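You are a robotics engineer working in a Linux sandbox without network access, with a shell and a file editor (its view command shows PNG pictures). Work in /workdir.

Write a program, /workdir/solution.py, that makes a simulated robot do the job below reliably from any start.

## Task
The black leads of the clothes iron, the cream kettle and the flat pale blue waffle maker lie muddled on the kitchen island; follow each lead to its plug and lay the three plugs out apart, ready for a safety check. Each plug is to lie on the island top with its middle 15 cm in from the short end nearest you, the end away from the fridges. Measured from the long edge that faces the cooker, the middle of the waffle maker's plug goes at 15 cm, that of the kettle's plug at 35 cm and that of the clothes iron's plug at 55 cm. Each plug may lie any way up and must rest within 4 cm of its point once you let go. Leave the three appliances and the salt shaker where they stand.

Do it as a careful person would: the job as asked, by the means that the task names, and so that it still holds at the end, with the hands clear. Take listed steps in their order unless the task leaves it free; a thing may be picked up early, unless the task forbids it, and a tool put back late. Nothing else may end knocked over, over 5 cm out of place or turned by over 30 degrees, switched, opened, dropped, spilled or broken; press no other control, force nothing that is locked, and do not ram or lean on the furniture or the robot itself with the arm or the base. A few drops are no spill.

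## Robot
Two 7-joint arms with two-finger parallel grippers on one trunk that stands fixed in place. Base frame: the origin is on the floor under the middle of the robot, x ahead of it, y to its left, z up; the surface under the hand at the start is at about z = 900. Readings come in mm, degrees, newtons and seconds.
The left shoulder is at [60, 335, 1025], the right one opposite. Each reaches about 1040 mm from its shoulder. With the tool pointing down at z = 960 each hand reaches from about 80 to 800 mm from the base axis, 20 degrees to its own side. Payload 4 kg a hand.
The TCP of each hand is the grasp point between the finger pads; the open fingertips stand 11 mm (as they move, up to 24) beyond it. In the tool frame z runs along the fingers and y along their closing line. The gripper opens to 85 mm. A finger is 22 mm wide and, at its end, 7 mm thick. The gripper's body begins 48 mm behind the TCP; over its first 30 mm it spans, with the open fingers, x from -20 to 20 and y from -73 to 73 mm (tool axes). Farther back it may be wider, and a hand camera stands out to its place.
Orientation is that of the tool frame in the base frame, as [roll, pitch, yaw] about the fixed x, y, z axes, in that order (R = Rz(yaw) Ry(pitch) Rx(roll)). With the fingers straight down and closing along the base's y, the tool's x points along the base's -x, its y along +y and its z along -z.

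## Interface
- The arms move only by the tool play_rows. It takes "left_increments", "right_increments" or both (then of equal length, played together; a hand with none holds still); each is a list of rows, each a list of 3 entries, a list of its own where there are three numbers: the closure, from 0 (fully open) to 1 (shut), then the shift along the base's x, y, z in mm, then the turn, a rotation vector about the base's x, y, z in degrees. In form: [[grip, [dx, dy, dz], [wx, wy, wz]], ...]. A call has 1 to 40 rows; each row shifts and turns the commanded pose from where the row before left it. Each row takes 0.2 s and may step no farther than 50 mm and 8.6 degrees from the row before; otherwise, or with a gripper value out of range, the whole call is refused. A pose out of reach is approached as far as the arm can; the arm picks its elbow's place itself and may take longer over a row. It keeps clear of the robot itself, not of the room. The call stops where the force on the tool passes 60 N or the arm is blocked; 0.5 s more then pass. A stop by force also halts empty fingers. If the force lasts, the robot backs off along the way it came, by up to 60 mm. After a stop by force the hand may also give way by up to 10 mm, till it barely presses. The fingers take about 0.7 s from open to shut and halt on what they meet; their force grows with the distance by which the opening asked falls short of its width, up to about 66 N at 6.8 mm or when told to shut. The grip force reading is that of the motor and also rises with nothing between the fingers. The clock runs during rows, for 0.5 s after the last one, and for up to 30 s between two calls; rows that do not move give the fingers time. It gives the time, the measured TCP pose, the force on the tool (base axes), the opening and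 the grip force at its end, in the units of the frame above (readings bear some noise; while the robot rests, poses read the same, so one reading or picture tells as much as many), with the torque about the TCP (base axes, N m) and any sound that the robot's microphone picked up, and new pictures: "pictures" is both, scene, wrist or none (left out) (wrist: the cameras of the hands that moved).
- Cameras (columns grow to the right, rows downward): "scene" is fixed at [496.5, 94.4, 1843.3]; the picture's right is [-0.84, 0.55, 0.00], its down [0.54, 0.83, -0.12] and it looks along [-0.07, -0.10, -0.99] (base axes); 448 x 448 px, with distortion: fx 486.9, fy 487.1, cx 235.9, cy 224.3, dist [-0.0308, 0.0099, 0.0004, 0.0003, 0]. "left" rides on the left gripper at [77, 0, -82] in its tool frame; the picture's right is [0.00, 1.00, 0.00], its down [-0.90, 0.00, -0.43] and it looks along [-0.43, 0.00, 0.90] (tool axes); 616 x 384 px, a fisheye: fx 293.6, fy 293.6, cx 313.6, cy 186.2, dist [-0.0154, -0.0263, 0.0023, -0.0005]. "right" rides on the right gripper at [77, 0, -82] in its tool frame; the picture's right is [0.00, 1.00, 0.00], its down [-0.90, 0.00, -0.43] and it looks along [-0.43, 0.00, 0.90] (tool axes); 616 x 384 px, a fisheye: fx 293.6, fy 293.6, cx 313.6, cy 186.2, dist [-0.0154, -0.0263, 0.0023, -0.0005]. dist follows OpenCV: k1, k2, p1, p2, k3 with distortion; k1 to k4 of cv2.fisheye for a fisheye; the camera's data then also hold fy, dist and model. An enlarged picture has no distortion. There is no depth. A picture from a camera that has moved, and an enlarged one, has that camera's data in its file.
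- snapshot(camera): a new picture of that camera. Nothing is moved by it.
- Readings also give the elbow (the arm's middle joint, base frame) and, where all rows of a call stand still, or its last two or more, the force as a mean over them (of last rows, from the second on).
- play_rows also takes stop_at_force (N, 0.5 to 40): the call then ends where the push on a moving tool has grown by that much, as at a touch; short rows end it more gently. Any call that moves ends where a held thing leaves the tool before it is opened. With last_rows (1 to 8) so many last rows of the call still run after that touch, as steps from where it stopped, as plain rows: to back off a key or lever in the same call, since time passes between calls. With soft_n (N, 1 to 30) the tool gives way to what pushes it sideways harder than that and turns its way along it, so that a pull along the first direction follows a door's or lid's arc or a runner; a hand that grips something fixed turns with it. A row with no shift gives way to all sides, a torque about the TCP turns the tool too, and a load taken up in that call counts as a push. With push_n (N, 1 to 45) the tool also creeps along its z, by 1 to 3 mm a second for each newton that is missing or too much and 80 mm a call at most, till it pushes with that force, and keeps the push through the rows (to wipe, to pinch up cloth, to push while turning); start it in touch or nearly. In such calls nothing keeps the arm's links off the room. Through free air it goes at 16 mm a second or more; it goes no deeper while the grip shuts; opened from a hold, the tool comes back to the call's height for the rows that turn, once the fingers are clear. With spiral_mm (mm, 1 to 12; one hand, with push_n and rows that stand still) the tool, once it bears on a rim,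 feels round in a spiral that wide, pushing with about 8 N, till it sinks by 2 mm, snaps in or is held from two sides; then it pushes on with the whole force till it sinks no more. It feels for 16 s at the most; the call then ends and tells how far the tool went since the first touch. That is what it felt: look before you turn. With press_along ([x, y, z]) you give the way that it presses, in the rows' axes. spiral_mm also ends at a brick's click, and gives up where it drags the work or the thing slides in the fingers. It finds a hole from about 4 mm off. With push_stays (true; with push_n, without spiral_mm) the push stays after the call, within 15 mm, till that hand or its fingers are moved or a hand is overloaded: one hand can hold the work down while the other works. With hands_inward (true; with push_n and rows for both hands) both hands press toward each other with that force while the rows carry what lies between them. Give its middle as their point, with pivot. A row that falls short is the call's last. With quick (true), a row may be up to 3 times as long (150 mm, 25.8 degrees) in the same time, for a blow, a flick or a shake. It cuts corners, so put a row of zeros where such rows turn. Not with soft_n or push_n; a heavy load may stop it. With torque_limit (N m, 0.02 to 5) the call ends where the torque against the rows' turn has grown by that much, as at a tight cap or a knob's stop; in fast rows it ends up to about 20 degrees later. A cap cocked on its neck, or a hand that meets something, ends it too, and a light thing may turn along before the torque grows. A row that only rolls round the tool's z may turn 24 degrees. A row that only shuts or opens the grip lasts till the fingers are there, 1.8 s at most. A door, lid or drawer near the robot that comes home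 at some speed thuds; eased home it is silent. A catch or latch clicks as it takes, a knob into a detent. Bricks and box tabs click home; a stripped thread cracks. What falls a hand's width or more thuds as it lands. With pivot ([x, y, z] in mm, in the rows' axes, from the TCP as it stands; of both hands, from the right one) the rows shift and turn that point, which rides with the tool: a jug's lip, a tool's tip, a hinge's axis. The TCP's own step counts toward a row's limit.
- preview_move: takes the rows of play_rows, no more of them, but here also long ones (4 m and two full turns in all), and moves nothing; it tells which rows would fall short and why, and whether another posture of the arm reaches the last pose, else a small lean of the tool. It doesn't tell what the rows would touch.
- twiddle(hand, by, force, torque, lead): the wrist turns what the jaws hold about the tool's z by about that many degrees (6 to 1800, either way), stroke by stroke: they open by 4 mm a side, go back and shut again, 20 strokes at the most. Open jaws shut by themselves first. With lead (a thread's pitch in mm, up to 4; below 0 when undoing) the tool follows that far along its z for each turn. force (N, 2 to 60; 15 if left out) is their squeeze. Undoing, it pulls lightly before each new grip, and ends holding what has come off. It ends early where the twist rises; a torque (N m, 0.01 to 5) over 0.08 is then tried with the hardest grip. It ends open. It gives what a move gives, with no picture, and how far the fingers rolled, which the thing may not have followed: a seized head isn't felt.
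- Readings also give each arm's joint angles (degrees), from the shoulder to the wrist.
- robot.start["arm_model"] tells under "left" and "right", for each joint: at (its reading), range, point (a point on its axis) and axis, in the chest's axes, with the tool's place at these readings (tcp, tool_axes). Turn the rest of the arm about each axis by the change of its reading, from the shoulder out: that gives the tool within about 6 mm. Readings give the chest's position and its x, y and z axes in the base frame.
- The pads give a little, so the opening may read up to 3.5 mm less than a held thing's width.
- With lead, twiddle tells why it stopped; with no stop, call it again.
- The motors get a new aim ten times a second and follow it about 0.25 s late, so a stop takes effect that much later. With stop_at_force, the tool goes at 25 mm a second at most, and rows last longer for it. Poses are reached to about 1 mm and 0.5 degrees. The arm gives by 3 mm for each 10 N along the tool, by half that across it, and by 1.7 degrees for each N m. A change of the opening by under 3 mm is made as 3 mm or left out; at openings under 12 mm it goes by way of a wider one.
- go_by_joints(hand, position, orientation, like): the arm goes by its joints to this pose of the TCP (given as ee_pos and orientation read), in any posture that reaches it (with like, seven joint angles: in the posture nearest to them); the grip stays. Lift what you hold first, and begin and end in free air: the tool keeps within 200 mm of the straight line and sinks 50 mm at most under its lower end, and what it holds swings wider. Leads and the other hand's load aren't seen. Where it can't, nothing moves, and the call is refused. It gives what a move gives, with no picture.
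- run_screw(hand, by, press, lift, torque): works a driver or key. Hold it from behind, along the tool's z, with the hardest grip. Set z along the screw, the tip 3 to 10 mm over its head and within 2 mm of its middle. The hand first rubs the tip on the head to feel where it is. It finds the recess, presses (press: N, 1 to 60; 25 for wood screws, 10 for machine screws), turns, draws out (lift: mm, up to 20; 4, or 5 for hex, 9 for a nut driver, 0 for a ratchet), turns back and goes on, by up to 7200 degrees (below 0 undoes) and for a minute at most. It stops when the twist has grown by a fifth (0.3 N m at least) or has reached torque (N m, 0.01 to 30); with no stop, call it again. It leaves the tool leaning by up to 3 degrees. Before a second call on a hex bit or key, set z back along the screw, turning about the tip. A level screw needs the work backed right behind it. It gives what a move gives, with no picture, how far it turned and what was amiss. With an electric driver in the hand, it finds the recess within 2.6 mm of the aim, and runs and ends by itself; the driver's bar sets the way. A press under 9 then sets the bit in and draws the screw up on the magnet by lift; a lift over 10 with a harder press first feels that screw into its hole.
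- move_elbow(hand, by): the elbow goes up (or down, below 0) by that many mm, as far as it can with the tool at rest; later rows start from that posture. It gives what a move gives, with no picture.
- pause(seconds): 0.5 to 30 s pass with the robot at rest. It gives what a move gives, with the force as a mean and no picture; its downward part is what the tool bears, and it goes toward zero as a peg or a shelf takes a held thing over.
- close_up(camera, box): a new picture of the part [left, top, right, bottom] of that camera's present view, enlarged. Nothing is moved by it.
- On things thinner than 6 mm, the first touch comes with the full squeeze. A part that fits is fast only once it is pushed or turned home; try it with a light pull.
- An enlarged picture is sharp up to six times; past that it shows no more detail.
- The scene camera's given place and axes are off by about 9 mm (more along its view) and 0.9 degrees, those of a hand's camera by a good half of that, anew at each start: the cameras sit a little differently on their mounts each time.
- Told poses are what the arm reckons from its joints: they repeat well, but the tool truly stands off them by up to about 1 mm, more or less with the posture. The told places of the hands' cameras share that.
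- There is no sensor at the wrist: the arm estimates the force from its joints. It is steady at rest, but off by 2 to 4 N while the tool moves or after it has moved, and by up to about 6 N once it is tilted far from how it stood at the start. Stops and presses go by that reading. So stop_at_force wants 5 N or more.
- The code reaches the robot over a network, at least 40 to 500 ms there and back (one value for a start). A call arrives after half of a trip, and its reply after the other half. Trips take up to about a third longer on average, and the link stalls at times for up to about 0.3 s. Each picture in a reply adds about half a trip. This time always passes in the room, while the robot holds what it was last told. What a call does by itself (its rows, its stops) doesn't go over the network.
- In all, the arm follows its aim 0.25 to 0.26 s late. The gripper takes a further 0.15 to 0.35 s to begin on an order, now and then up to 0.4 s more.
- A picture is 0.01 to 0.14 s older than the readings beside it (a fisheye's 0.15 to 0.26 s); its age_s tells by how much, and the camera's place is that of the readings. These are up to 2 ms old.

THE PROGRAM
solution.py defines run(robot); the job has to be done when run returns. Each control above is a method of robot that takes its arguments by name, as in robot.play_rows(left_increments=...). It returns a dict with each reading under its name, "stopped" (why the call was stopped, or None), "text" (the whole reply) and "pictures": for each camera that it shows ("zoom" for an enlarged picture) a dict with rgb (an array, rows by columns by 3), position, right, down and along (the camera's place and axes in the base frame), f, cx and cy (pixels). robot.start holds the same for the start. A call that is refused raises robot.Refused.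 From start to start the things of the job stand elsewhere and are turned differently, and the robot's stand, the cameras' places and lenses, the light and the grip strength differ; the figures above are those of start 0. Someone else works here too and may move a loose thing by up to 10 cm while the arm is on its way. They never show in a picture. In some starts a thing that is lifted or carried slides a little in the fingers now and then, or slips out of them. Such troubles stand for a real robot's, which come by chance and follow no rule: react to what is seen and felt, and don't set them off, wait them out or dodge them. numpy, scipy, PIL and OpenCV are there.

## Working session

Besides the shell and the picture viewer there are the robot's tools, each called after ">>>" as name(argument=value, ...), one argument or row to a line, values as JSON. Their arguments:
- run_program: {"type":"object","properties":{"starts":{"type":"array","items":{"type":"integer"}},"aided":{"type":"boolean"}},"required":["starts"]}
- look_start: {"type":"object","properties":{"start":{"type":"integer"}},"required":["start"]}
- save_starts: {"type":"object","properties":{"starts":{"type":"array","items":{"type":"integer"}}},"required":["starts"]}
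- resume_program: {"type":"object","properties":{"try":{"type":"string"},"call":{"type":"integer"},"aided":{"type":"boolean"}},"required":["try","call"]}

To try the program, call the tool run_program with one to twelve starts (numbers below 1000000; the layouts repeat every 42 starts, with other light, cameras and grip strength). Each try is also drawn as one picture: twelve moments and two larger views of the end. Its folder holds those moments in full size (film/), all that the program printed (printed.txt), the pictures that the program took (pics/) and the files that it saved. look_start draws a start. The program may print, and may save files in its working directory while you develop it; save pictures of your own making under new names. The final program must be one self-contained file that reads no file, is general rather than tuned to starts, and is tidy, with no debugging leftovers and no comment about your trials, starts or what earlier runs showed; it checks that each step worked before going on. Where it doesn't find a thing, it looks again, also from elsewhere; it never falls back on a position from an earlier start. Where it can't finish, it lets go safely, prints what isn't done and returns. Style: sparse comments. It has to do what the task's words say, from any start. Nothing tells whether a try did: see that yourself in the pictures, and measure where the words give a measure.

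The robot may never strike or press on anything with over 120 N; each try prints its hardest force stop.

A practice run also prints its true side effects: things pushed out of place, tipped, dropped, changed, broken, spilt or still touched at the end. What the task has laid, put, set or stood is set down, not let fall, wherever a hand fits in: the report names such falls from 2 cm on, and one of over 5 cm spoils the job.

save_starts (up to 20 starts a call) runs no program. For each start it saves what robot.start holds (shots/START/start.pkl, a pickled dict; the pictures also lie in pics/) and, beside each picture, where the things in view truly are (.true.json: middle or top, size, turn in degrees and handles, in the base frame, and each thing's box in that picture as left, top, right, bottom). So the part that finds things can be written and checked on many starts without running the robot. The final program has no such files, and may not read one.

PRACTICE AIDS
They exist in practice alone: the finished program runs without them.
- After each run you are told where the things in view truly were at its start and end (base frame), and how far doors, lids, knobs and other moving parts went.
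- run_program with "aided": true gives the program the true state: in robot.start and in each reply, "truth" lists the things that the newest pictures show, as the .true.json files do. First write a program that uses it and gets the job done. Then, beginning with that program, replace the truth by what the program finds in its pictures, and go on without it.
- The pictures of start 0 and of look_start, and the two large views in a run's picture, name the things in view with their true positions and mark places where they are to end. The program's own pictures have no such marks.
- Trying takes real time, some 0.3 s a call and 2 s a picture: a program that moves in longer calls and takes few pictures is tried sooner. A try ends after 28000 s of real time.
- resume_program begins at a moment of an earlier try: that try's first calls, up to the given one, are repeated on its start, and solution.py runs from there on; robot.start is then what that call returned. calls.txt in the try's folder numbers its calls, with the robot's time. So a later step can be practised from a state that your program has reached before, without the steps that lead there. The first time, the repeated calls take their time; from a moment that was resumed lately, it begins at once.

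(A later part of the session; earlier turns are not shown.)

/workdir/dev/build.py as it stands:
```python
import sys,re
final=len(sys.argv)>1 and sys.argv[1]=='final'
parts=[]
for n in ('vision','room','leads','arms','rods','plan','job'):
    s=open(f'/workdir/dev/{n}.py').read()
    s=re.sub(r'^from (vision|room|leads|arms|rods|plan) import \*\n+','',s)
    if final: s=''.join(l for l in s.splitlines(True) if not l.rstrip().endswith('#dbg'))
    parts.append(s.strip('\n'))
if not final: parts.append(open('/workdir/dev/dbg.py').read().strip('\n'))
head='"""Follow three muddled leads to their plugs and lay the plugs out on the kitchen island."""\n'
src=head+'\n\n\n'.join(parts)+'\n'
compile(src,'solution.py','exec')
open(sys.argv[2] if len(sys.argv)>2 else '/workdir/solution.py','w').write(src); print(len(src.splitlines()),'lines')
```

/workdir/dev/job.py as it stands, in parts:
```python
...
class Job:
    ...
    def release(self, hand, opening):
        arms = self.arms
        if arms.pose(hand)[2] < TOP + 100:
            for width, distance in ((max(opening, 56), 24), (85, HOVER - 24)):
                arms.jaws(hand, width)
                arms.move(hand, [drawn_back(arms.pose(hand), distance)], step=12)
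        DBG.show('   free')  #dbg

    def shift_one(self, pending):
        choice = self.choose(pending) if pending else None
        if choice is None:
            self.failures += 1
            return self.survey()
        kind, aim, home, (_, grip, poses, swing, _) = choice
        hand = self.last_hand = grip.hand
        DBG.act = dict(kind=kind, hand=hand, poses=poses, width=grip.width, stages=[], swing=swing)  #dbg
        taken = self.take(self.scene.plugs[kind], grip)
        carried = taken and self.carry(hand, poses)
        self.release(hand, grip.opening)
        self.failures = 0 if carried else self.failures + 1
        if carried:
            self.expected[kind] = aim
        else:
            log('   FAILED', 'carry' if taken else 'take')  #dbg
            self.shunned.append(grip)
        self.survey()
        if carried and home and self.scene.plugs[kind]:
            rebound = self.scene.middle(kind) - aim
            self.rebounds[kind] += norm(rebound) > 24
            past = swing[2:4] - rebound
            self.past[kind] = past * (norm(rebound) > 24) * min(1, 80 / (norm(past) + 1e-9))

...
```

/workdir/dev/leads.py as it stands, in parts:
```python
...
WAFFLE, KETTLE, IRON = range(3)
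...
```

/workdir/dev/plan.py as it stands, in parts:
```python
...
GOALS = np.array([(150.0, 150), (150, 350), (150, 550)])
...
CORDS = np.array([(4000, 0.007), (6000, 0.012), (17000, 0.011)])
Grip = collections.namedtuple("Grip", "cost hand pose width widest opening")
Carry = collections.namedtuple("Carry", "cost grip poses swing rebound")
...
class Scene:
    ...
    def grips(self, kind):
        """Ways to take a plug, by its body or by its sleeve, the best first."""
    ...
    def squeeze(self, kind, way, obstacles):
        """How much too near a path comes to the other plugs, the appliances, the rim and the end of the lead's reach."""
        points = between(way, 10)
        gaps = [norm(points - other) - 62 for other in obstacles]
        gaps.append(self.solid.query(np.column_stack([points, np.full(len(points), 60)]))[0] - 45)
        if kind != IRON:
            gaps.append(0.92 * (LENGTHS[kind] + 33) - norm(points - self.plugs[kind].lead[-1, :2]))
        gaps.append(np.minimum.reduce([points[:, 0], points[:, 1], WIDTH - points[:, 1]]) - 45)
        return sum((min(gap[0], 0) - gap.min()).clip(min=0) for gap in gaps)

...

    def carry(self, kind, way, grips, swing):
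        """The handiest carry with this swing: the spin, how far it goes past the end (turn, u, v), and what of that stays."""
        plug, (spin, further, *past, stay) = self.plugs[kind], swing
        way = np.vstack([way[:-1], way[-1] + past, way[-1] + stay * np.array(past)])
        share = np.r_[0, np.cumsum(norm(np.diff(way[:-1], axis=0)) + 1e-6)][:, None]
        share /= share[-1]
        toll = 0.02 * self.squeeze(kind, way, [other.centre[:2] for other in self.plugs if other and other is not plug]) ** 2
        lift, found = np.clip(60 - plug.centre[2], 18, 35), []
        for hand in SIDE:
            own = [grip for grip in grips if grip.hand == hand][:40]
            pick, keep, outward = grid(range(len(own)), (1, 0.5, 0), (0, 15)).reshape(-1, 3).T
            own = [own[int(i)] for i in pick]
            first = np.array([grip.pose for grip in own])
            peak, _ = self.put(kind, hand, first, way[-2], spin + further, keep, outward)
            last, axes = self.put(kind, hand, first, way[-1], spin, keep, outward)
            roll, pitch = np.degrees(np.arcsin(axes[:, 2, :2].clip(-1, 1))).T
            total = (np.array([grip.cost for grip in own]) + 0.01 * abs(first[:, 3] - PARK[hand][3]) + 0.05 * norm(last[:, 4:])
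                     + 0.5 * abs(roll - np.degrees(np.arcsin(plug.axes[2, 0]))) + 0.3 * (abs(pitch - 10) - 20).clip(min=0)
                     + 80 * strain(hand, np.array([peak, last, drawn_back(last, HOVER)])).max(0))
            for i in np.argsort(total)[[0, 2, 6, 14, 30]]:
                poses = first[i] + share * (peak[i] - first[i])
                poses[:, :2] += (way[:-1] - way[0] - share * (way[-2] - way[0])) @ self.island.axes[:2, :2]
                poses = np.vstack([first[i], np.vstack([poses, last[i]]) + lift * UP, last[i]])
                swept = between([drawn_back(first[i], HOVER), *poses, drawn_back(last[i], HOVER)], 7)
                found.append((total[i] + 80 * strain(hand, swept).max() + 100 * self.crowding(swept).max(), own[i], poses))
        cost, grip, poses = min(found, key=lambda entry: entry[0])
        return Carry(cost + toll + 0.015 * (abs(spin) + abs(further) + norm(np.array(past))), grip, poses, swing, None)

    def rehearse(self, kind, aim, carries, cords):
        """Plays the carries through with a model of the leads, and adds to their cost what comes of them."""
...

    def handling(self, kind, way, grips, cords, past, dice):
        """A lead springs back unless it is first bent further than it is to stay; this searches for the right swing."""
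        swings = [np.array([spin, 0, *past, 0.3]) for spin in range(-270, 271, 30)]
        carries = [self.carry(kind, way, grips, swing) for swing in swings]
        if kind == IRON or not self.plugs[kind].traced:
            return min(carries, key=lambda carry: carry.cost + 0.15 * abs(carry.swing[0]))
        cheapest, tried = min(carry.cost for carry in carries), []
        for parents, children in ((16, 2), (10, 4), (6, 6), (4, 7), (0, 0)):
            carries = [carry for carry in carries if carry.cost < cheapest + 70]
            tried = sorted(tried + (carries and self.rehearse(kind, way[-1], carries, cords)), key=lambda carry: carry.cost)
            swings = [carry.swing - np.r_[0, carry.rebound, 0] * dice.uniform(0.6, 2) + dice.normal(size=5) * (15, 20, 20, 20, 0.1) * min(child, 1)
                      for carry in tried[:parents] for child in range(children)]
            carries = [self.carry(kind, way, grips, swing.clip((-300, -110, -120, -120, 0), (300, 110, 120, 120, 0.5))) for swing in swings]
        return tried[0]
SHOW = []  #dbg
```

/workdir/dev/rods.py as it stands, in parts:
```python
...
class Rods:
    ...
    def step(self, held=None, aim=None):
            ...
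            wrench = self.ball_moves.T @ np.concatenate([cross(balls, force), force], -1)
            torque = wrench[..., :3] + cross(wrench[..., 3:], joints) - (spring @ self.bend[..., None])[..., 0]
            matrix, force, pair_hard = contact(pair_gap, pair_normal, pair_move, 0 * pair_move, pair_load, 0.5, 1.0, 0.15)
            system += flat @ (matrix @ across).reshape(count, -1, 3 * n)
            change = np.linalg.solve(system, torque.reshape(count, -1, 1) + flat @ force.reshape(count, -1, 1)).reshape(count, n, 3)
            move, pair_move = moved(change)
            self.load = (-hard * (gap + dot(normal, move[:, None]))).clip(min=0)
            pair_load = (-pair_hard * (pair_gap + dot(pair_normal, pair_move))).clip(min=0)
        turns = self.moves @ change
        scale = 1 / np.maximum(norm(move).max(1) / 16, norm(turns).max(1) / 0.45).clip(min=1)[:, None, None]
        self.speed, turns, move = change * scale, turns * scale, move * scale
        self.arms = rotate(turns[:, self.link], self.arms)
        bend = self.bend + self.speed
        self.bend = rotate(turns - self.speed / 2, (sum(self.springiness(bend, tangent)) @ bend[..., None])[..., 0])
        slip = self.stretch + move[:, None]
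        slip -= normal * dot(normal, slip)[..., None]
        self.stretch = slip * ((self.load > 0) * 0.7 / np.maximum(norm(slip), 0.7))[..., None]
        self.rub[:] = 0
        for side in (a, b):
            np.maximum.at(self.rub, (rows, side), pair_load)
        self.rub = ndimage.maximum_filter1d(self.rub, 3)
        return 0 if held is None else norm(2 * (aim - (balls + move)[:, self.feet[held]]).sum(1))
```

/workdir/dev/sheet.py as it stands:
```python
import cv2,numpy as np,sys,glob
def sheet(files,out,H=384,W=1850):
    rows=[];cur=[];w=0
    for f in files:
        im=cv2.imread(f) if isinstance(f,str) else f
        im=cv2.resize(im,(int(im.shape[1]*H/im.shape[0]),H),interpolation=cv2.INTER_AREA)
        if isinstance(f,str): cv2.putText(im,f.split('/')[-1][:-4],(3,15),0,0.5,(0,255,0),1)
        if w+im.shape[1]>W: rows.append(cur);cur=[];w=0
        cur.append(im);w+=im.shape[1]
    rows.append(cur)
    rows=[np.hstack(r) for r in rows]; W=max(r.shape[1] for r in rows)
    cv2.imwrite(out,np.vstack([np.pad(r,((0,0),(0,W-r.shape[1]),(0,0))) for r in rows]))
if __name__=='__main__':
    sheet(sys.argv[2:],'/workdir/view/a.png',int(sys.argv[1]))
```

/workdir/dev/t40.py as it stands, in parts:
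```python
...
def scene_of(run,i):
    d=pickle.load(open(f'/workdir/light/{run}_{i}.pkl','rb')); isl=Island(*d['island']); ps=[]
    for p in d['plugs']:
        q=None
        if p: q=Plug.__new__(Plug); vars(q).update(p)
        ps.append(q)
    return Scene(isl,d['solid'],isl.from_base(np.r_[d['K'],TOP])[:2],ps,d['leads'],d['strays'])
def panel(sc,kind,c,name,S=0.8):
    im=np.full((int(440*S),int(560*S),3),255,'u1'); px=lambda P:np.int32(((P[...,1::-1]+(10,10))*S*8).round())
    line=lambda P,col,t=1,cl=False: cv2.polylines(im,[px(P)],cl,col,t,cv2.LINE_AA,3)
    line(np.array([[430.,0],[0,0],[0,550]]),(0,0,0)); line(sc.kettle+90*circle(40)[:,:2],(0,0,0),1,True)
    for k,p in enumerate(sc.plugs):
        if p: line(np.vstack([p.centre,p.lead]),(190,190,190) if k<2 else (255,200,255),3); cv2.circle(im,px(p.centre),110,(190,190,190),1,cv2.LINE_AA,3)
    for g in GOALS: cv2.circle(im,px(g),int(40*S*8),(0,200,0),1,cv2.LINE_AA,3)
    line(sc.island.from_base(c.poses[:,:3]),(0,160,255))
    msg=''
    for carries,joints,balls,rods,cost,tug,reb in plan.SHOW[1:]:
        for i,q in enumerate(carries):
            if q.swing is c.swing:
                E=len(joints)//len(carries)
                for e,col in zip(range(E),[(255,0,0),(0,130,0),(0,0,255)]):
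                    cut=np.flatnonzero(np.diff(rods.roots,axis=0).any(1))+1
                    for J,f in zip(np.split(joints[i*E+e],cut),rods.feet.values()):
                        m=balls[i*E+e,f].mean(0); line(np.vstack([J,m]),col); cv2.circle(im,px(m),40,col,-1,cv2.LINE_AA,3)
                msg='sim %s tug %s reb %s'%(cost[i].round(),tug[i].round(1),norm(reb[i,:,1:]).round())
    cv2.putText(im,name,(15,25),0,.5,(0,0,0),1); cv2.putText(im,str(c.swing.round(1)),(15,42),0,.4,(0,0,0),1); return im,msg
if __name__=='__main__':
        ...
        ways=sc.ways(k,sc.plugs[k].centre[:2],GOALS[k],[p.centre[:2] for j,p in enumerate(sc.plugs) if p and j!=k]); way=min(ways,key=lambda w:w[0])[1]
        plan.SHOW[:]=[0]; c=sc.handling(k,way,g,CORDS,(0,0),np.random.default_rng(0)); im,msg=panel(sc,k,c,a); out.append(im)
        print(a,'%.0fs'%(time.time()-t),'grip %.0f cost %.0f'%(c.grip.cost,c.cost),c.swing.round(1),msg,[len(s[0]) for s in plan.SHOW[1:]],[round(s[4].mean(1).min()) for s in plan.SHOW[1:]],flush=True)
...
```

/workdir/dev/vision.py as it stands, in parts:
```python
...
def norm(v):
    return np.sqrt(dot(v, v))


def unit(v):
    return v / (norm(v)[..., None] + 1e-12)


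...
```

View /workdir/view/a.png

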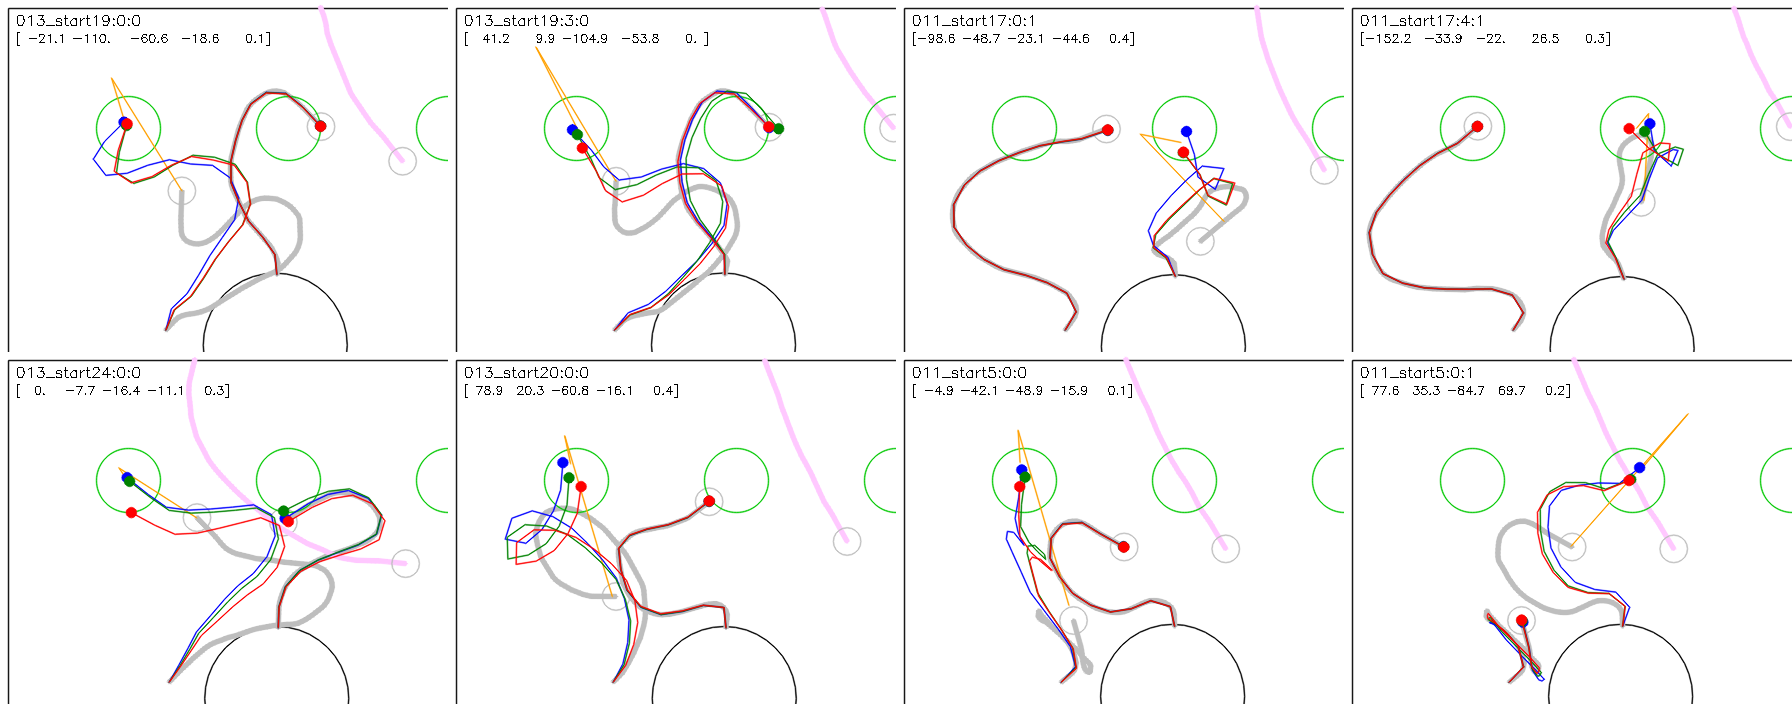

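```bash
cd /workdir/dev; cat > t41.py <<'EOF'
from t40 import *
out=[]
for a in sys.argv[1:]:
    run,i,k=a.split(':'); k=int(k); sc=scene_of(run,i); g=sc.grips(k)
    ways=sc.ways(k,sc.plugs[k].centre[:2],GOALS[k],[p.centre[:2] for j,p in enumerate(sc.plugs) if p and j!=k]); way=min(ways,key=lambda w:w[0])[1]
    cs=[sc.carry(k,way,g,np.array([s,0,0,0,0.3])) for s in (-240,-150,-60,60,150,240)]
    plan.SHOW[:]=[0]; rs=sc.rehearse(k,way[-1],cs,CORDS)
    for c,r in zip(cs,rs):
        im,msg=panel(sc,k,r,a,.52); out.append(im); print(a,c.swing[0],c.grip.hand,c.grip.width,'grip %.0f hand %.0f'%(c.grip.cost,c.cost),msg,r.rebound.round())
sheet(out,'/workdir/view/a.png',228,1800)
EOF
export OMP_NUM_THREADS=1 OPENBLAS_NUM_THREADS=1; python t41.py 011_start17:0:1 011_start17:4:1 013_start20:0:0 011_start5:0:0
```

```text
011_start17:0:1 -240.0 left 11 grip 25 hand 30 sim [134. 144. 180.] tug [0.9 2.8 6.9] reb [17. 33. 49.] [52. 24. 20.]
011_start17:0:1 -150.0 left 11 grip 25 hand 29 sim [127. 130. 144.] tug [0.9 1.5 3.4] reb [33. 48. 57.] [47. 44.  2.]
011_start17:0:1 -60.0 left 11 grip 29 hand 31 sim [141. 146. 162.] tug [1.1 2.2 5.3] reb [45. 67. 70.] [-33.  58.  16.]
011_start17:0:1 60.0 right 11 grip 24 hand 32 sim [119. 173. 218.] tug [ 2.3  5.2 13.2] reb [ 30.  99. 108.] [-46.  76.  21.]
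011_start17:0:1 150.0 left 36 grip 43 hand 79 sim [102. 144. 168.] tug [1.  1.6 3.5] reb [ 26.  81. 125.] [-77.  62.  45.]
011_start17:0:1 240.0 right 36 grip 66 hand 86 sim [107. 155. 168.] tug [6.1 6.  5.7] reb [11. 65. 94.] [-65.  39.  41.]
011_start17:4:1 -240.0 left 36 grip 21 hand 26 sim [ 64.  61. 111.] tug [1.4 3.4 7.8] reb [20. 20. 41.] [48. 17.  0.]
011_start17:4:1 -150.0 left 36 grip 21 hand 25 sim [49. 78. 98.] tug [1.8 3.2 6. ] reb [20. 57. 64.] [56. 44. -9.]
011_start17:4:1 -60.0 left 36 grip 21 hand 27 sim [ 52.  74. 108.] tug [2.1 3.7 9.1] reb [22. 44. 49.] [-20.  34. -18.]
011_start17:4:1 60.0 right 11 grip 35 hand 36 sim [ 26.  74. 111.] tug [1.8 3.6 9.1] reb [15. 60. 75.] [-25.  49.   7.]
011_start17:4:1 150.0 left 36 grip 44 hand 52 sim [17. 61. 88.] tug [0.7 1.  2.4] reb [ 5. 48. 89.] [-51.  43.  17.]
011_start17:4:1 240.0 right 36 grip 60 hand 71 sim [56. 56. 56.] tug [1.1 1.7 3.9] reb [17. 19. 11.] [-45.   2. -16.]
013_start20:0:0 -240.0 left 36 grip 23 hand 31 sim [1656. 1632. 1628.] tug [320.  312.7 299.3] reb [ 14.  27. 128.] [57. 56.  3.]
013_start20:0:0 -150.0 right 36 grip 8 hand 13 sim [844. 881. 871.] tug [157.7 157.7 146.9] reb [ 24.  65. 147.] [58. 75. 25.]
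013_start20:0:0 -60.0 right 36 grip 8 hand 11 sim [ 90. 136. 146.] tug [1.  1.6 3.8] reb [ 45. 132. 136.] [ 40. 100.  16.]
013_start20:0:0 60.0 right 36 grip 8 hand 11 sim [ 62.  96. 111.] tug [1.  1.8 5. ] reb [ 8. 48. 54.] [18. 34.  7.]
013_start20:0:0 150.0 right 36 grip 8 hand 14 sim [ 67. 116. 116.] tug [0.9 1.1 2.1] reb [12. 76. 72.] [-66.  40.  35.]
013_start20:0:0 240.0 right 36 grip 8 hand 16 sim [ 88.  82. 104.] tug [3.1 1.6 3. ] reb [ 4. 15. 30.] [-67.  12.   7.]
011_start5:0:0 -240.0 right 36 grip 45 hand 51 sim [4692. 4061. 3313.] tug [917.3 789.6 638.7] reb [25. 34. 34.] [83. 29. -6.]
011_start5:0:0 -150.0 right 36 grip 45 hand 49 sim [ 469. 1412.  723.] tug [ 73.8 260.8 114.7] reb [10. 19. 52.] [ 23.  20. -14.]
011_start5:0:0 -60.0 right 36 grip 45 hand 48 sim [111. 129. 160.] tug [1.1 2.  4.6] reb [ 9. 34. 54.] [24. 31.  5.]
011_start5:0:0 60.0 left 36 grip 49 hand 54 sim [112. 131. 200.] tug [1.3 2.8 6.3] reb [ 17.  43. 126.] [-36.  39.  37.]
011_start5:0:0 150.0 right 36 grip 50 hand 56 sim [548. 718. 627.] tug [ 90.8 109.3  87. ] reb [ 19. 137. 183.] [-102.   95.   60.]
011_start5:0:0 240.0 left 36 grip 49 hand 57 sim [3394. 3147. 3198.] tug [662.1 605.8 603.2] reb [ 19.  51. 175.] [-111.   64.   49.]
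```

View /workdir/view/a.png

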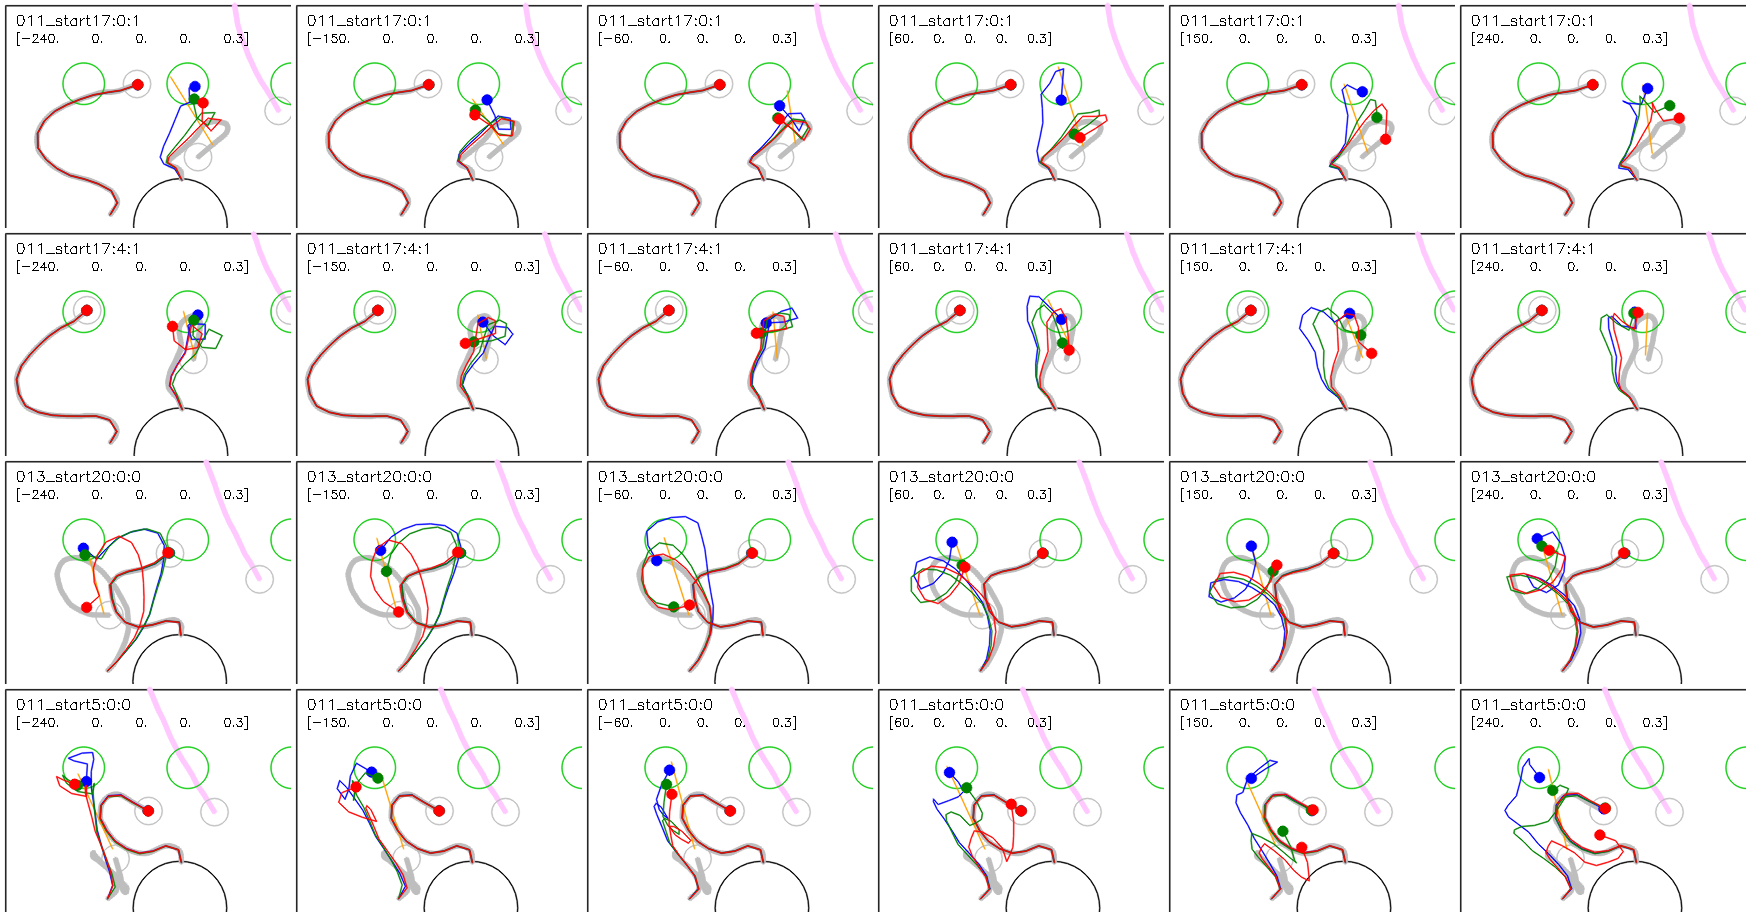

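```bash
cd /workdir/dev; python - <<'EOF'
s=open('rods.py').read()
s=s.replace("""        turns = self.moves @ change
""","""        tug = 0 if held is None else 2 * norm((aim - (balls + move)[:, self.feet[held]]).sum(1))
        turns = self.moves @ change
""").replace("        return 0 if held is None else norm(2 * (aim - (balls + move)[:, self.feet[held]]).sum(1))","        return tug")
open('rods.py','w').write(s)
s=open('plan.py').read()
s=s.replace('''Grip = collections''','''# A swing: how far the plug overshoots (turn, u, v), what share of that shift stays, the plug's spin,
# what share of the spin is done half-way, and how far the path bulges there (u, v).
SWING_RANGE = np.array([(-110, -120, -120, 0, -300, 0, -110, -110), (110, 120, 120, 0.5, 300, 0.9, 110, 110)])
SWING_SPREAD = np.array([20, 20, 20, 0.1, 18, 0.15, 22, 22])
Grip = collections''')
a=s.index("    def carry(self"); b=s.index("        toll = 0.02")
s=s[:a]+'''    def carry(self, kind, way, grips, swing):
        """The handiest grip for this swing, and the hand's poses from there to the release."""
        plug, further, past, (stay, spin, early), bulge = self.plugs[kind], swing[0], swing[1:3], swing[3:6], swing[6:]
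        way = np.array([way[0], (way[1] if len(way) > 2 else way.mean(0)) + bulge, way[-1] + past, way[-1] + stay * past])
        share = np.array([[0], [early], [1]])
'''+s[b:]
s=s.replace("Carry(cost + toll + 0.015 * (abs(spin) + abs(further) + norm(np.array(past))),","Carry(cost + toll + 0.015 * (abs(spin) + abs(further) + norm(past) + norm(bulge)),")
a=s.index("    def handling("); b=s.index("SHOW = []")
s=s[:a]+'''    def handling(self, kind, way, grips, cords, past, dice):
        """A lead springs back unless it is first bent further than it is to stay; this searches for the right swing."""
        swings = np.array([(0, *past, 0.3, spin, 0.3, 0, 0) for spin in range(-270, 271, 30)])
        if kind == IRON or not self.plugs[kind].traced:
            return min((self.carry(kind, way, grips, swing) for swing in swings), key=lambda carry: carry.cost + 0.15 * abs(carry.swing[4]))
        swings = np.tile(swings, (3, 1))
        swings[:, 0] += 0.3 * swings[:, 4]
        swings[:, 1:3] += 40 * unit(way[-1] - way[-2]) * (not past.any())
        swings[len(swings) // 3:] += dice.normal(size=swings[len(swings) // 3:].shape) * SWING_SPREAD * (1, 1, 1, 1, 1, 1, 2.5, 2.5)
        tried = []
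        for parents, children in ((14, 3), (8, 5), (5, 7), (2, 12), (0, 0)):
            carries = [self.carry(kind, way, grips, swing.clip(*SWING_RANGE)) for swing in swings]
            bound = min(carry.cost for carry in carries) + 50
            tried += self.rehearse(kind, way[-1], [carry for carry in carries if carry.cost < bound], cords)
            tried.sort(key=lambda carry: carry.cost)
            unlike = [carry for i, carry in enumerate(tried) if sum(abs(carry.swing[4] - better.swing[4]) < 45 for better in tried[:i]) < 2]
            swings = [carry.swing - np.r_[carry.rebound, [0] * 5] * dice.uniform(0.5, 1.8) + dice.normal(size=8) * SWING_SPREAD * min(child, 1)
                      for carry in unlike[:parents] for child in range(children)]
        return tried[0]
'''+s[b:]
open('plan.py','w').write(s)
s=open('job.py').read()
s=s.replace("past = swing[2:4] - rebound","past = swing[1:3] - rebound")
open('job.py','w').write(s)
s=open('t40.py').read()
s=s.replace("CORDS,(0,0),","CORDS,np.zeros(2),").replace("str(c.swing.round(1))","' '.join('%.3g'%x for x in c.swing.round(1))")
open('t40.py','w').write(s)
EOF
export OMP_NUM_THREADS=1 OPENBLAS_NUM_THREADS=1; python t40.py 013_start19:0:0 013_start19:3:0 011_start17:0:1 011_start17:4:1 013_start24:0:0 013_start20:0:0 011_start5:0:0 011_start5:0:1; python build.py
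```

```text
013_start19:0:0 16s grip 4 cost 56 [  10.6 -108.1 -105.4    0.   -25.6    0.7   28.7  -25. ] sim [47. 46. 50.] tug [0.9 1.4 3.4] reb [ 5.  9. 10.] [44, 27, 40, 35, 24] [65, 59, 48, 45, 47]
013_start19:3:0 14s grip 0 cost 50 [-110.   -14.   -40.6    0.   -63.6    0.1  -16.2  -21.9] sim [47. 44. 46.] tug [0.8 1.1 2.1] reb [3. 3. 5.] [44, 27, 35, 35, 24] [58, 53, 48, 46, 46]
011_start17:0:1 12s grip 25 cost 147 [  30.8  -89.3 -120.     0.  -218.3    0.2  -39.3    5.5] sim [ 73.  89. 162.] tug [ 3.1  5.8 14.1] reb [ 4.  7. 40.] [29, 21, 28, 32, 24] [128, 128, 120, 108, 123]
011_start17:4:1 13s grip 21 cost 78 [ -28.1  -29.2  -38.9    0.4 -146.1    0.2    2.    10.3] sim [46. 39. 68.] tug [2.1 3.3 8.9] reb [18. 16. 12.] [41, 27, 37, 35, 24] [47, 42, 42, 51, 55]
013_start24:0:0 13s grip 0 cost 56 [  0.3 -90.9 -74.4   0.    2.5   0.2  52.   99.2] sim [33. 42. 77.] tug [1.  1.3 2.5] reb [ 2.  3. 32.] [47, 22, 34, 34, 24] [57, 58, 58, 57, 50]
013_start20:0:0 16s grip 8 cost 81 [  3.9 -62.6  13.7   0.1  89.7   0.4  35.3 -88.9] sim [65. 57. 79.] tug [1.1 1.8 4.2] reb [12. 12. 26.] [46, 28, 39, 31, 24] [74, 68, 70, 67, 67]
011_start5:0:0 16s grip 45 cost 171 [-29.6 -32.7  -7.2   0.4 -14.    0.4  -3.  -14. ] sim [121. 105. 142.] tug [0.9 1.8 4.2] reb [ 3. 24. 43.] [45, 29, 34, 35, 24] [125, 117, 116, 114, 122]
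011_start5:0:1 15s grip 5 cost 109 [ 69.  -88.   65.7   0.   38.2   0.5 -14.3 -95.4] sim [103.  93.  98.] tug [0.9 1.1 2.4] reb [9. 1. 9.] [46, 26, 40, 35, 24] [125, 106, 98, 99, 99]
1506 lines
```

View /workdir/view/a.png

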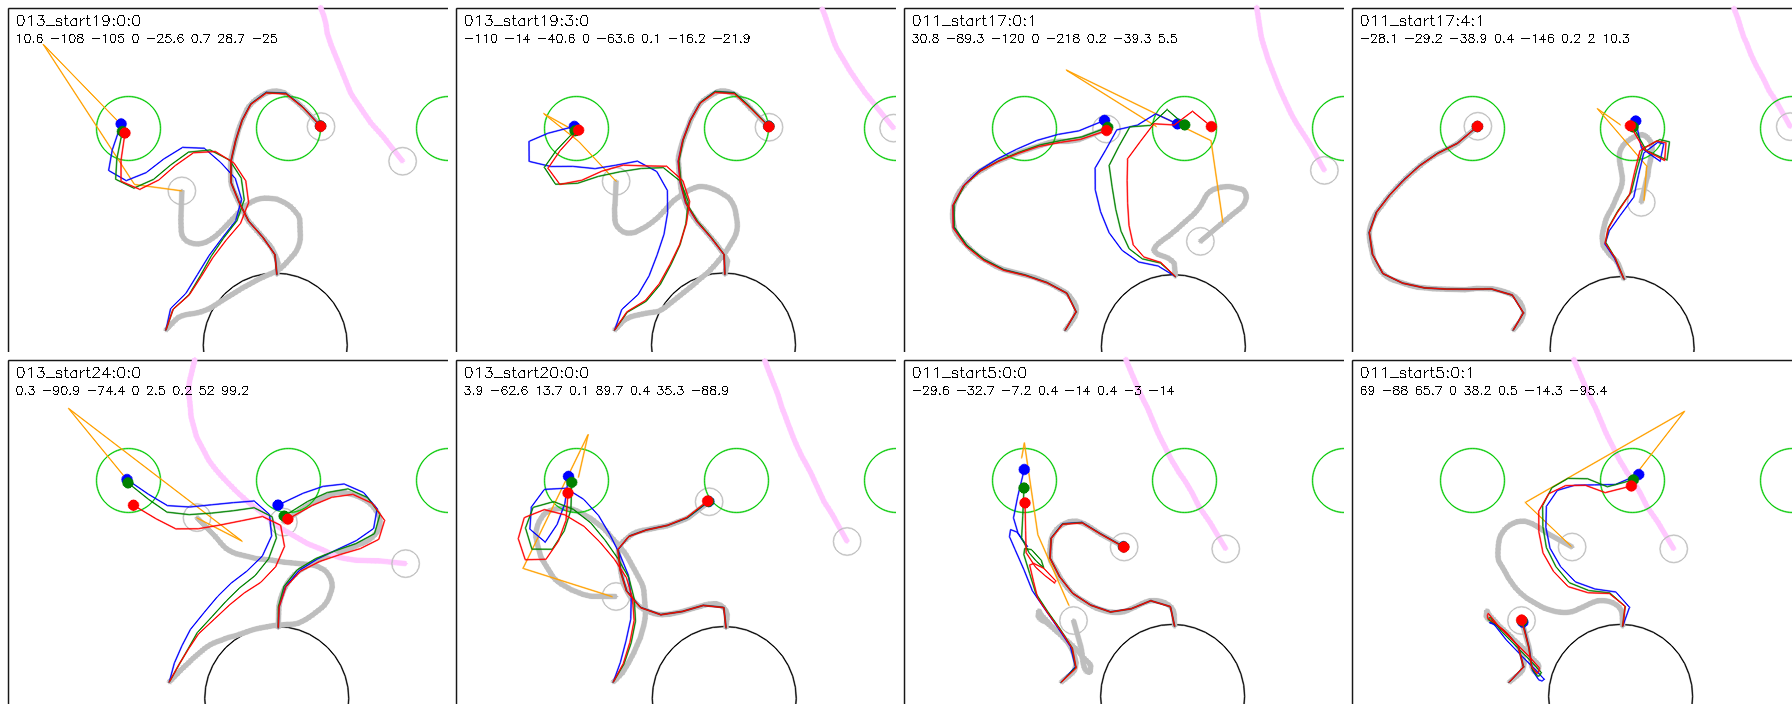

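```bash
cd /workdir/dev; sed -i 's/WIDTH - points\[:, 1\]\]) - 45)/WIDTH - points[:, 1]]) - 60)/' plan.py; python build.py; cat lg.sh
```

```text
1506 lines
#!/bin/bash
for r in "$@"; do echo "== $r"; grep -v "  fit\|unwind\|in place\|  truth\|bearings\|island\|   down\|wound" /workdir/runs/$r/log.txt | grep -v "stopped in row.*F \[" | sed 's/  */ /g; s/( /(/g' | cut -c1-175; done
```

>>> run_program(
  starts=[19,27,17,24,29,20,5],
  aided=true,
)

```text
start 19: the program ran to its end; ended at 305 s after 85 calls; force stops 0; side effects: none; picture: runs/015_start19/film.png
truly, at the start (base frame, mm): waffle iron plug middle [541.0, -100.0, 920.0], turned 43.0 degrees; island top top [923.0, -293.0, 900.0], turned -45.0 degrees; kettle base plug middle [610.0, 76.0, 921.0], turned -90.0 degrees; iron plug middle [713.0, 118.0, 921.0], turned -96.0 degrees; kettle base cord middle [588.0, -17.0, 912.0]; waffle iron cord middle [648.0, -110.0, 919.0]; kettle lid middle [766.0, -153.0, 1115.0], turned to -0.0 degrees (shut 0.0, open 82.0); kettle middle [786.0, -133.0, 1014.0], turned 45.0 degrees; waffle iron lid middle [664.0, -367.0, 955.0], turned to -0.0 degrees (shut 0.0, open 100.0); kettle base middle [764.0, -156.0, 911.0], turned 45.0 degrees; waffle iron middle [670.0, -373.0, 931.0], turned 45.0 degrees; iron cord middle [761.0, 45.0, 848.0]
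truly, at the end (base frame, mm): waffle iron plug middle [432.0, -87.0, 920.0], turned 22.0 degrees; island top top [923.0, -293.0, 900.0], turned -45.0 degrees; kettle base plug middle [584.0, 42.0, 921.0], turned -86.0 degrees; iron plug middle [722.0, 186.0, 921.0], turned -97.0 degrees; waffle iron lid middle [664.0, -367.0, 955.0], turned to -0.0 degrees (shut 0.0, open 100.0); waffle iron middle [670.0, -373.0, 931.0], turned 45.0 degrees; waffle iron dial middle [793.0, -425.0, 931.0], turned to 0.0 degrees (shut 0.0, open 200.0)
truly, parts that move: kettle lid turns from 0 (shut) to 82 (open) degrees: -0 at the start, -0 to -0 on the way, -0 at the end; waffle iron lid turns from 0 (shut) to 100 (open) degrees: -0 at the start, -0 to -0 on the way, -0 at the end; waffle iron dial turns from 0 (shut) to 200 (open) degrees: 0 at the start, 0 to 0 on the way, 0 at the end; kettle switch turns from 0 (shut) to 14 (open) degrees: 0 at the start, 0 to 0 on the way, 0 at the end; right stool seat slides from 0 (shut) to 140 (open) mm: 135 at the start, 135 to 135 on the way, 135 at the end; iron heat dial turns from 0 (shut) to 270 (open) degrees: 0 at the start, 0 to 0 on the way, 0 at the end
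The three plugs lie at their points.
[13.  4.  3.] surveys 4 {'unwind': 1, 'MOVE': 3} {} t305 real 670

start 27: the program ran to its end; ended at 934 s after 252 calls; force stops 0; side effects: none; picture: runs/015_start27/film.png
truly, at the start (base frame, mm): waffle iron plug middle [538.0, -194.0, 921.0], turned 42.0 degrees; island top top [887.0, -329.0, 900.0], turned -45.0 degrees; kettle base plug middle [661.0, -41.0, 921.0], turned 38.0 degrees; iron plug middle [636.0, 54.0, 921.0], turned -138.0 degrees; waffle iron cord middle [626.0, -209.0, 939.0]; kettle lid middle [730.0, -188.0, 1115.0], turned to -0.0 degrees (shut 0.0, open 82.0); kettle base cord middle [673.0, -88.0, 950.0]; kettle middle [751.0, -169.0, 1014.0], turned 45.0 degrees
truly, at the end (base frame, mm): waffle iron plug middle [412.0, -126.0, 919.0], turned 103.0 degrees; island top top [887.0, -329.0, 900.0], turned -45.0 degrees; kettle base plug middle [545.0, 28.0, 920.0], turned 145.0 degrees; iron plug middle [689.0, 153.0, 921.0], turned -137.0 degrees; waffle iron lid middle [628.0, -402.0, 955.0], turned to -0.0 degrees (shut 0.0, open 100.0); waffle iron middle [635.0, -408.0, 931.0], turned 45.0 degrees; waffle iron dial middle [758.0, -461.0, 931.0], turned to 0.0 degrees (shut 0.0, open 200.0); waffle iron cord middle [541.0, -177.0, 929.0]
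truly, parts that move: kettle lid turns from 0 (shut) to 82 (open) degrees: -0 at the start, -0 to -0 on the way, -0 at the end; waffle iron lid turns from 0 (shut) to 100 (open) degrees: -0 at the start, -0 to -0 on the way, -0 at the end; waffle iron dial turns from 0 (shut) to 200 (open) degrees: 0 at the start, 0 to 0 on the way, 0 at the end; kettle switch turns from 0 (shut) to 14 (open) degrees: 0 at the start, 0 to 0 on the way, 0 at the end; right stool seat slides from 0 (shut) to 140 (open) mm: 135 at the start, 135 to 135 on the way, 135 at the end; iron heat dial turns from 0 (shut) to 270 (open) degrees: 0 at the start, 0 to 0 on the way, 0 at the end
The three plugs lie at their points.
[ 9. 18.  2.] surveys 11 {'FAILED': 1, 'ASIDE': 1, 'MOVE': 10, 'unwind': 2} {'kettle lid': 50, 'kettle': 48, 'kettle base': 55, 'kettle switch': 43} t934 real 2628

start 17: the program ran to its end; ended at 1083 s after 275 calls; force stops 0; side effects: none; picture: runs/015_start17/film.png
truly, at the start (base frame, mm): waffle iron plug middle [476.0, -60.0, 921.0], turned -23.0 degrees; island top top [887.0, -329.0, 900.0], turned -45.0 degrees; kettle base plug middle [658.0, -77.0, 921.0], turned 173.0 degrees; iron plug middle [706.0, 96.0, 921.0], turned -105.0 degrees; waffle iron cord middle [479.0, -223.0, 912.0]; kettle base cord middle [639.0, -62.0, 951.0]; kettle lid middle [730.0, -188.0, 1115.0], turned to -0.0 degrees (shut 0.0, open 82.0); waffle iron lid middle [628.0, -402.0, 955.0], turned to -0.0 degrees (shut 0.0, open 100.0); kettle middle [751.0, -169.0, 1014.0], turned 45.0 degrees; waffle iron middle [635.0, -408.0, 931.0], turned 45.0 degrees; kettle base middle [728.0, -191.0, 911.0], turned 45.0 degrees; iron cord middle [746.0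, 26.0, 851.0]
truly, at the end (base frame, mm): waffle iron plug middle [401.0, -137.0, 919.0], turned -40.0 degrees; island top top [887.0, -329.0, 900.0], turned -45.0 degrees; kettle base plug middle [527.0, -9.0, 926.0], turned -43.0 degrees; iron plug middle [682.0, 152.0, 921.0], turned -105.0 degrees; waffle iron lid middle [628.0, -402.0, 955.0], turned to -0.0 degrees (shut 0.0, open 100.0); waffle iron middle [635.0, -408.0, 931.0], turned 45.0 degrees; waffle iron cord middle [461.0, -257.0, 919.0]; waffle iron dial middle [758.0, -461.0, 931.0], turned to 0.0 degrees (shut 0.0, open 200.0)
truly, parts that move: kettle lid turns from 0 (shut) to 82 (open) degrees: -0 at the start, -0 to -0 on the way, -0 at the end; waffle iron lid turns from 0 (shut) to 100 (open) degrees: -0 at the start, -0 to -0 on the way, -0 at the end; waffle iron dial turns from 0 (shut) to 200 (open) degrees: 0 at the start, 0 to 0 on the way, 0 at the end; kettle switch turns from 0 (shut) to 14 (open) degrees: 0 at the start, 0 to 0 on the way, 0 at the end; iron heat dial turns from 0 (shut) to 270 (open) degrees: 0 at the start, 0 to 0 on the way, 0 at the end; right stool seat slides from 0 (shut) to 140 (open) mm: 135 at the start, 135 to 135 on the way, 135 at the end
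The three plugs lie at their points.
[ 7. 27.  6.] surveys 12 {'ASIDE': 2, 'MOVE': 11, 'FAILED': 5, 'unwind': 5} {'kettle lid': 2, 'kettle': 3, 'kettle base': 3} t1082 real 2684

start 24: the program ran to its end; ended at 457 s after 130 calls; force stops 0; side effects: none; picture: runs/015_start24/film.png
truly, at the start (base frame, mm): waffle iron plug middle [533.0, -66.0, 921.0], turned 89.0 degrees; island top top [923.0, -293.0, 900.0], turned -45.0 degrees; kettle base plug middle [614.0, 4.0, 921.0], turned 169.0 degrees; iron plug middle [758.0, 75.0, 921.0], turned -49.0 degrees; waffle iron cord middle [665.0, -92.0, 923.0]; kettle lid middle [766.0, -153.0, 1115.0], turned to -0.0 degrees (shut 0.0, open 82.0); waffle iron lid middle [664.0, -367.0, 955.0], turned to -0.0 degrees (shut 0.0, open 100.0); waffle iron middle [670.0, -373.0, 931.0], turned 45.0 degrees; kettle middle [786.0, -133.0, 1014.0], turned 45.0 degrees; kettle base cord middle [673.0, 25.0, 918.0]; kettle base middle [764.0, -156.0, 911.0], turned 45.0 degrees; iron cord middle [786.0, -142.0, 912.0]
truly, at the end (base frame, mm): waffle iron plug middle [437.0, -98.0, 921.0], turned 98.0 degrees; island top top [923.0, -293.0, 900.0], turned -45.0 degrees; kettle base plug middle [581.0, 46.0, 920.0], turned 130.0 degrees; iron plug middle [727.0, 171.0, 918.0], turned -85.0 degrees; waffle iron lid middle [664.0, -367.0, 955.0], turned to -0.0 degrees (shut 0.0, open 100.0); waffle iron middle [670.0, -373.0, 931.0], turned 45.0 degrees; waffle iron dial middle [793.0, -425.0, 931.0], turned to 0.0 degrees (shut 0.0, open 200.0)
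truly, parts that move: kettle lid turns from 0 (shut) to 82 (open) degrees: -0 at the start, -0 to -0 on the way, -0 at the end; waffle iron lid turns from 0 (shut) to 100 (open) degrees: -0 at the start, -0 to -0 on the way, -0 at the end; waffle iron dial turns from 0 (shut) to 200 (open) degrees: 0 at the start, 0 to 0 on the way, 0 at the end; kettle switch turns from 0 (shut) to 14 (open) degrees: 0 at the start, 0 to 0 on the way, 0 at the end; right stool seat slides from 0 (shut) to 140 (open) mm: 135 at the start, 135 to 135 on the way, 135 at the end; iron heat dial turns from 0 (shut) to 270 (open) degrees: 0 at the start, 0 to 0 on the way, 0 at the end
The three plugs lie at their points.
[ 5.  2. 16.] surveys 6 {'unwind': 4, 'FAILED': 1, 'MOVE': 5} {} t457 real 1082

start 29: the program ran to its end; ended at 608 s after 155 calls; force stops 0; side effects: none; picture: runs/015_start29/film.png
truly, at the start (base frame, mm): waffle iron plug middle [710.0, -86.0, 921.0], turned -172.0 degrees; island top top [993.0, -293.0, 900.0], turned -45.0 degrees; kettle base plug middle [719.0, -7.0, 921.0], turned -52.0 degrees; iron plug middle [859.0, 53.0, 921.0], turned -74.0 degrees; waffle iron cord middle [638.0, -134.0, 912.0]; kettle base cord middle [682.0, -84.0, 929.0]; kettle lid middle [836.0, -153.0, 1115.0], turned to -0.0 degrees (shut 0.0, open 82.0); waffle iron lid middle [734.0, -367.0, 955.0], turned to -0.0 degrees (shut 0.0, open 100.0); kettle middle [857.0, -133.0, 1014.0], turned 45.0 degrees; waffle iron middle [741.0, -373.0, 931.0], turned 45.0 degrees
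truly, at the end (base frame, mm): waffle iron plug middle [521.0, -92.0, 918.0], turned 67.0 degrees; island top top [993.0, -293.0, 900.0], turned -45.0 degrees; kettle base plug middle [650.0, 49.0, 918.0], turned -18.0 degrees; iron plug middle [796.0, 186.0, 921.0], turned -72.0 degrees; waffle iron lid middle [734.0, -367.0, 955.0], turned to -0.0 degrees (shut 0.0, open 100.0); waffle iron middle [741.0, -373.0, 931.0], turned 45.0 degrees
truly, parts that move: kettle lid turns from 0 (shut) to 82 (open) degrees: -0 at the start, -0 to -0 on the way, -0 at the end; waffle iron lid turns from 0 (shut) to 100 (open) degrees: -0 at the start, -0 to -0 on the way, -0 at the end; waffle iron dial turns from 0 (shut) to 200 (open) degrees: 0 at the start, 0 to 0 on the way, 0 at the end; kettle switch turns from 0 (shut) to 14 (open) degrees: 0 at the start, 0 to 0 on the way, 0 at the end; right stool seat slides from 0 (shut) to 140 (open) mm: 135 at the start, 135 to 135 on the way, 135 at the end; iron heat dial turns from 0 (shut) to 270 (open) degrees: 0 at the start, 0 to 0 on the way, 0 at the end
The three plugs lie at their points.
[10.  4.  2.] surveys 7 {'MOVE': 6, 'unwind': 1} {} t608 real 1439

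start 20: the program ran to its end; ended at 613 s after 160 calls; force stops 0; side effects: none; picture: runs/015_start20/film.png
truly, at the start (base frame, mm): waffle iron plug middle [580.0, -161.0, 921.0], turned -49.0 degrees; island top top [923.0, -293.0, 900.0], turned -45.0 degrees; kettle base plug middle [575.0, 4.0, 921.0], turned -8.0 degrees; iron plug middle [733.0, 90.0, 921.0], turned -106.0 degrees
truly, at the end (base frame, mm): waffle iron plug middle [422.0, -107.0, 916.0], turned 105.0 degrees; island top top [923.0, -293.0, 900.0], turned -45.0 degrees; kettle base plug middle [582.0, 49.0, 921.0], turned -2.0 degrees; iron plug middle [722.0, 188.0, 921.0], turned -106.0 degrees; waffle iron lid middle [664.0, -367.0, 955.0], turned to -0.0 degrees (shut 0.0, open 100.0); waffle iron middle [670.0, -373.0, 931.0], turned 45.0 degrees; waffle iron dial middle [793.0, -425.0, 931.0], turned to 0.0 degrees (shut 0.0, open 200.0); waffle iron cord middle [527.0, -161.0, 925.0]
truly, parts that move: waffle iron lid turns from 0 (shut) to 100 (open) degrees: -0 at the start, -0 to -0 on the way, -0 at the end; waffle iron dial turns from 0 (shut) to 200 (open) degrees: 0 at the start, 0 to 0 on the way, 0 at the end; kettle lid turns from 0 (shut) to 82 (open) degrees: -0 at the start, -0 to -0 on the way, -0 at the end; kettle switch turns from 0 (shut) to 14 (open) degrees: 0 at the start, 0 to 0 on the way, 0 at the end; right stool seat slides from 0 (shut) to 140 (open) mm: 135 at the start, 135 to 135 on the way, 135 at the end; iron heat dial turns from 0 (shut) to 270 (open) degrees: 0 at the start, 0 to 0 on the way, 0 at the end
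The three plugs lie at their points.
[22.  3.  2.] surveys 7 {'ASIDE': 1, 'unwind': 2, 'MOVE': 6} {} t612 real 1493

start 5: the program ran to its end; ended at 1021 s after 277 calls; force stops 0; side effects: none; picture: runs/015_start5/film.png
truly, at the start (base frame, mm): waffle iron plug middle [642.0, -139.0, 921.0], turned 62.0 degrees; island top top [958.0, -258.0, 900.0], turned -45.0 degrees; kettle base plug middle [625.0, -29.0, 921.0], turned -75.0 degrees; iron plug middle [718.0, 58.0, 921.0], turned -105.0 degrees; kettle base cord middle [627.0, -79.0, 911.0]
truly, at the end (base frame, mm): waffle iron plug middle [458.0, -46.0, 927.0], turned 121.0 degrees; island top top [958.0, -258.0, 900.0], turned -45.0 degrees; kettle base plug middle [636.0, 115.0, 923.0], turned -32.0 degrees; iron plug middle [764.0, 224.0, 921.0], turned -103.0 degrees; waffle iron lid middle [699.0, -331.0, 955.0], turned to -0.0 degrees (shut 0.0, open 100.0); waffle iron middle [705.0, -338.0, 931.0], turned 45.0 degrees
truly, parts that move: waffle iron lid turns from 0 (shut) to 100 (open) degrees: -0 at the start, -0 to -0 on the way, -0 at the end; kettle lid turns from 0 (shut) to 82 (open) degrees: -0 at the start, -0 to -0 on the way, -0 at the end; waffle iron dial turns from 0 (shut) to 200 (open) degrees: 0 at the start, 0 to 0 on the way, 0 at the end; kettle switch turns from 0 (shut) to 14 (open) degrees: 0 at the start, 0 to 0 on the way, 0 at the end; right stool seat slides from 0 (shut) to 140 (open) mm: 135 at the start, 135 to 135 on the way, 135 at the end; iron heat dial turns from 0 (shut) to 270 (open) degrees: 0 at the start, 0 to 0 on the way, 0 at the end
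The three plugs lie at their points.
[24. 39.  5.] surveys 13 {'ASIDE': 5, 'FAILED': 6, 'unwind': 7, 'MOVE': 12} {} t1021 real 2557
```

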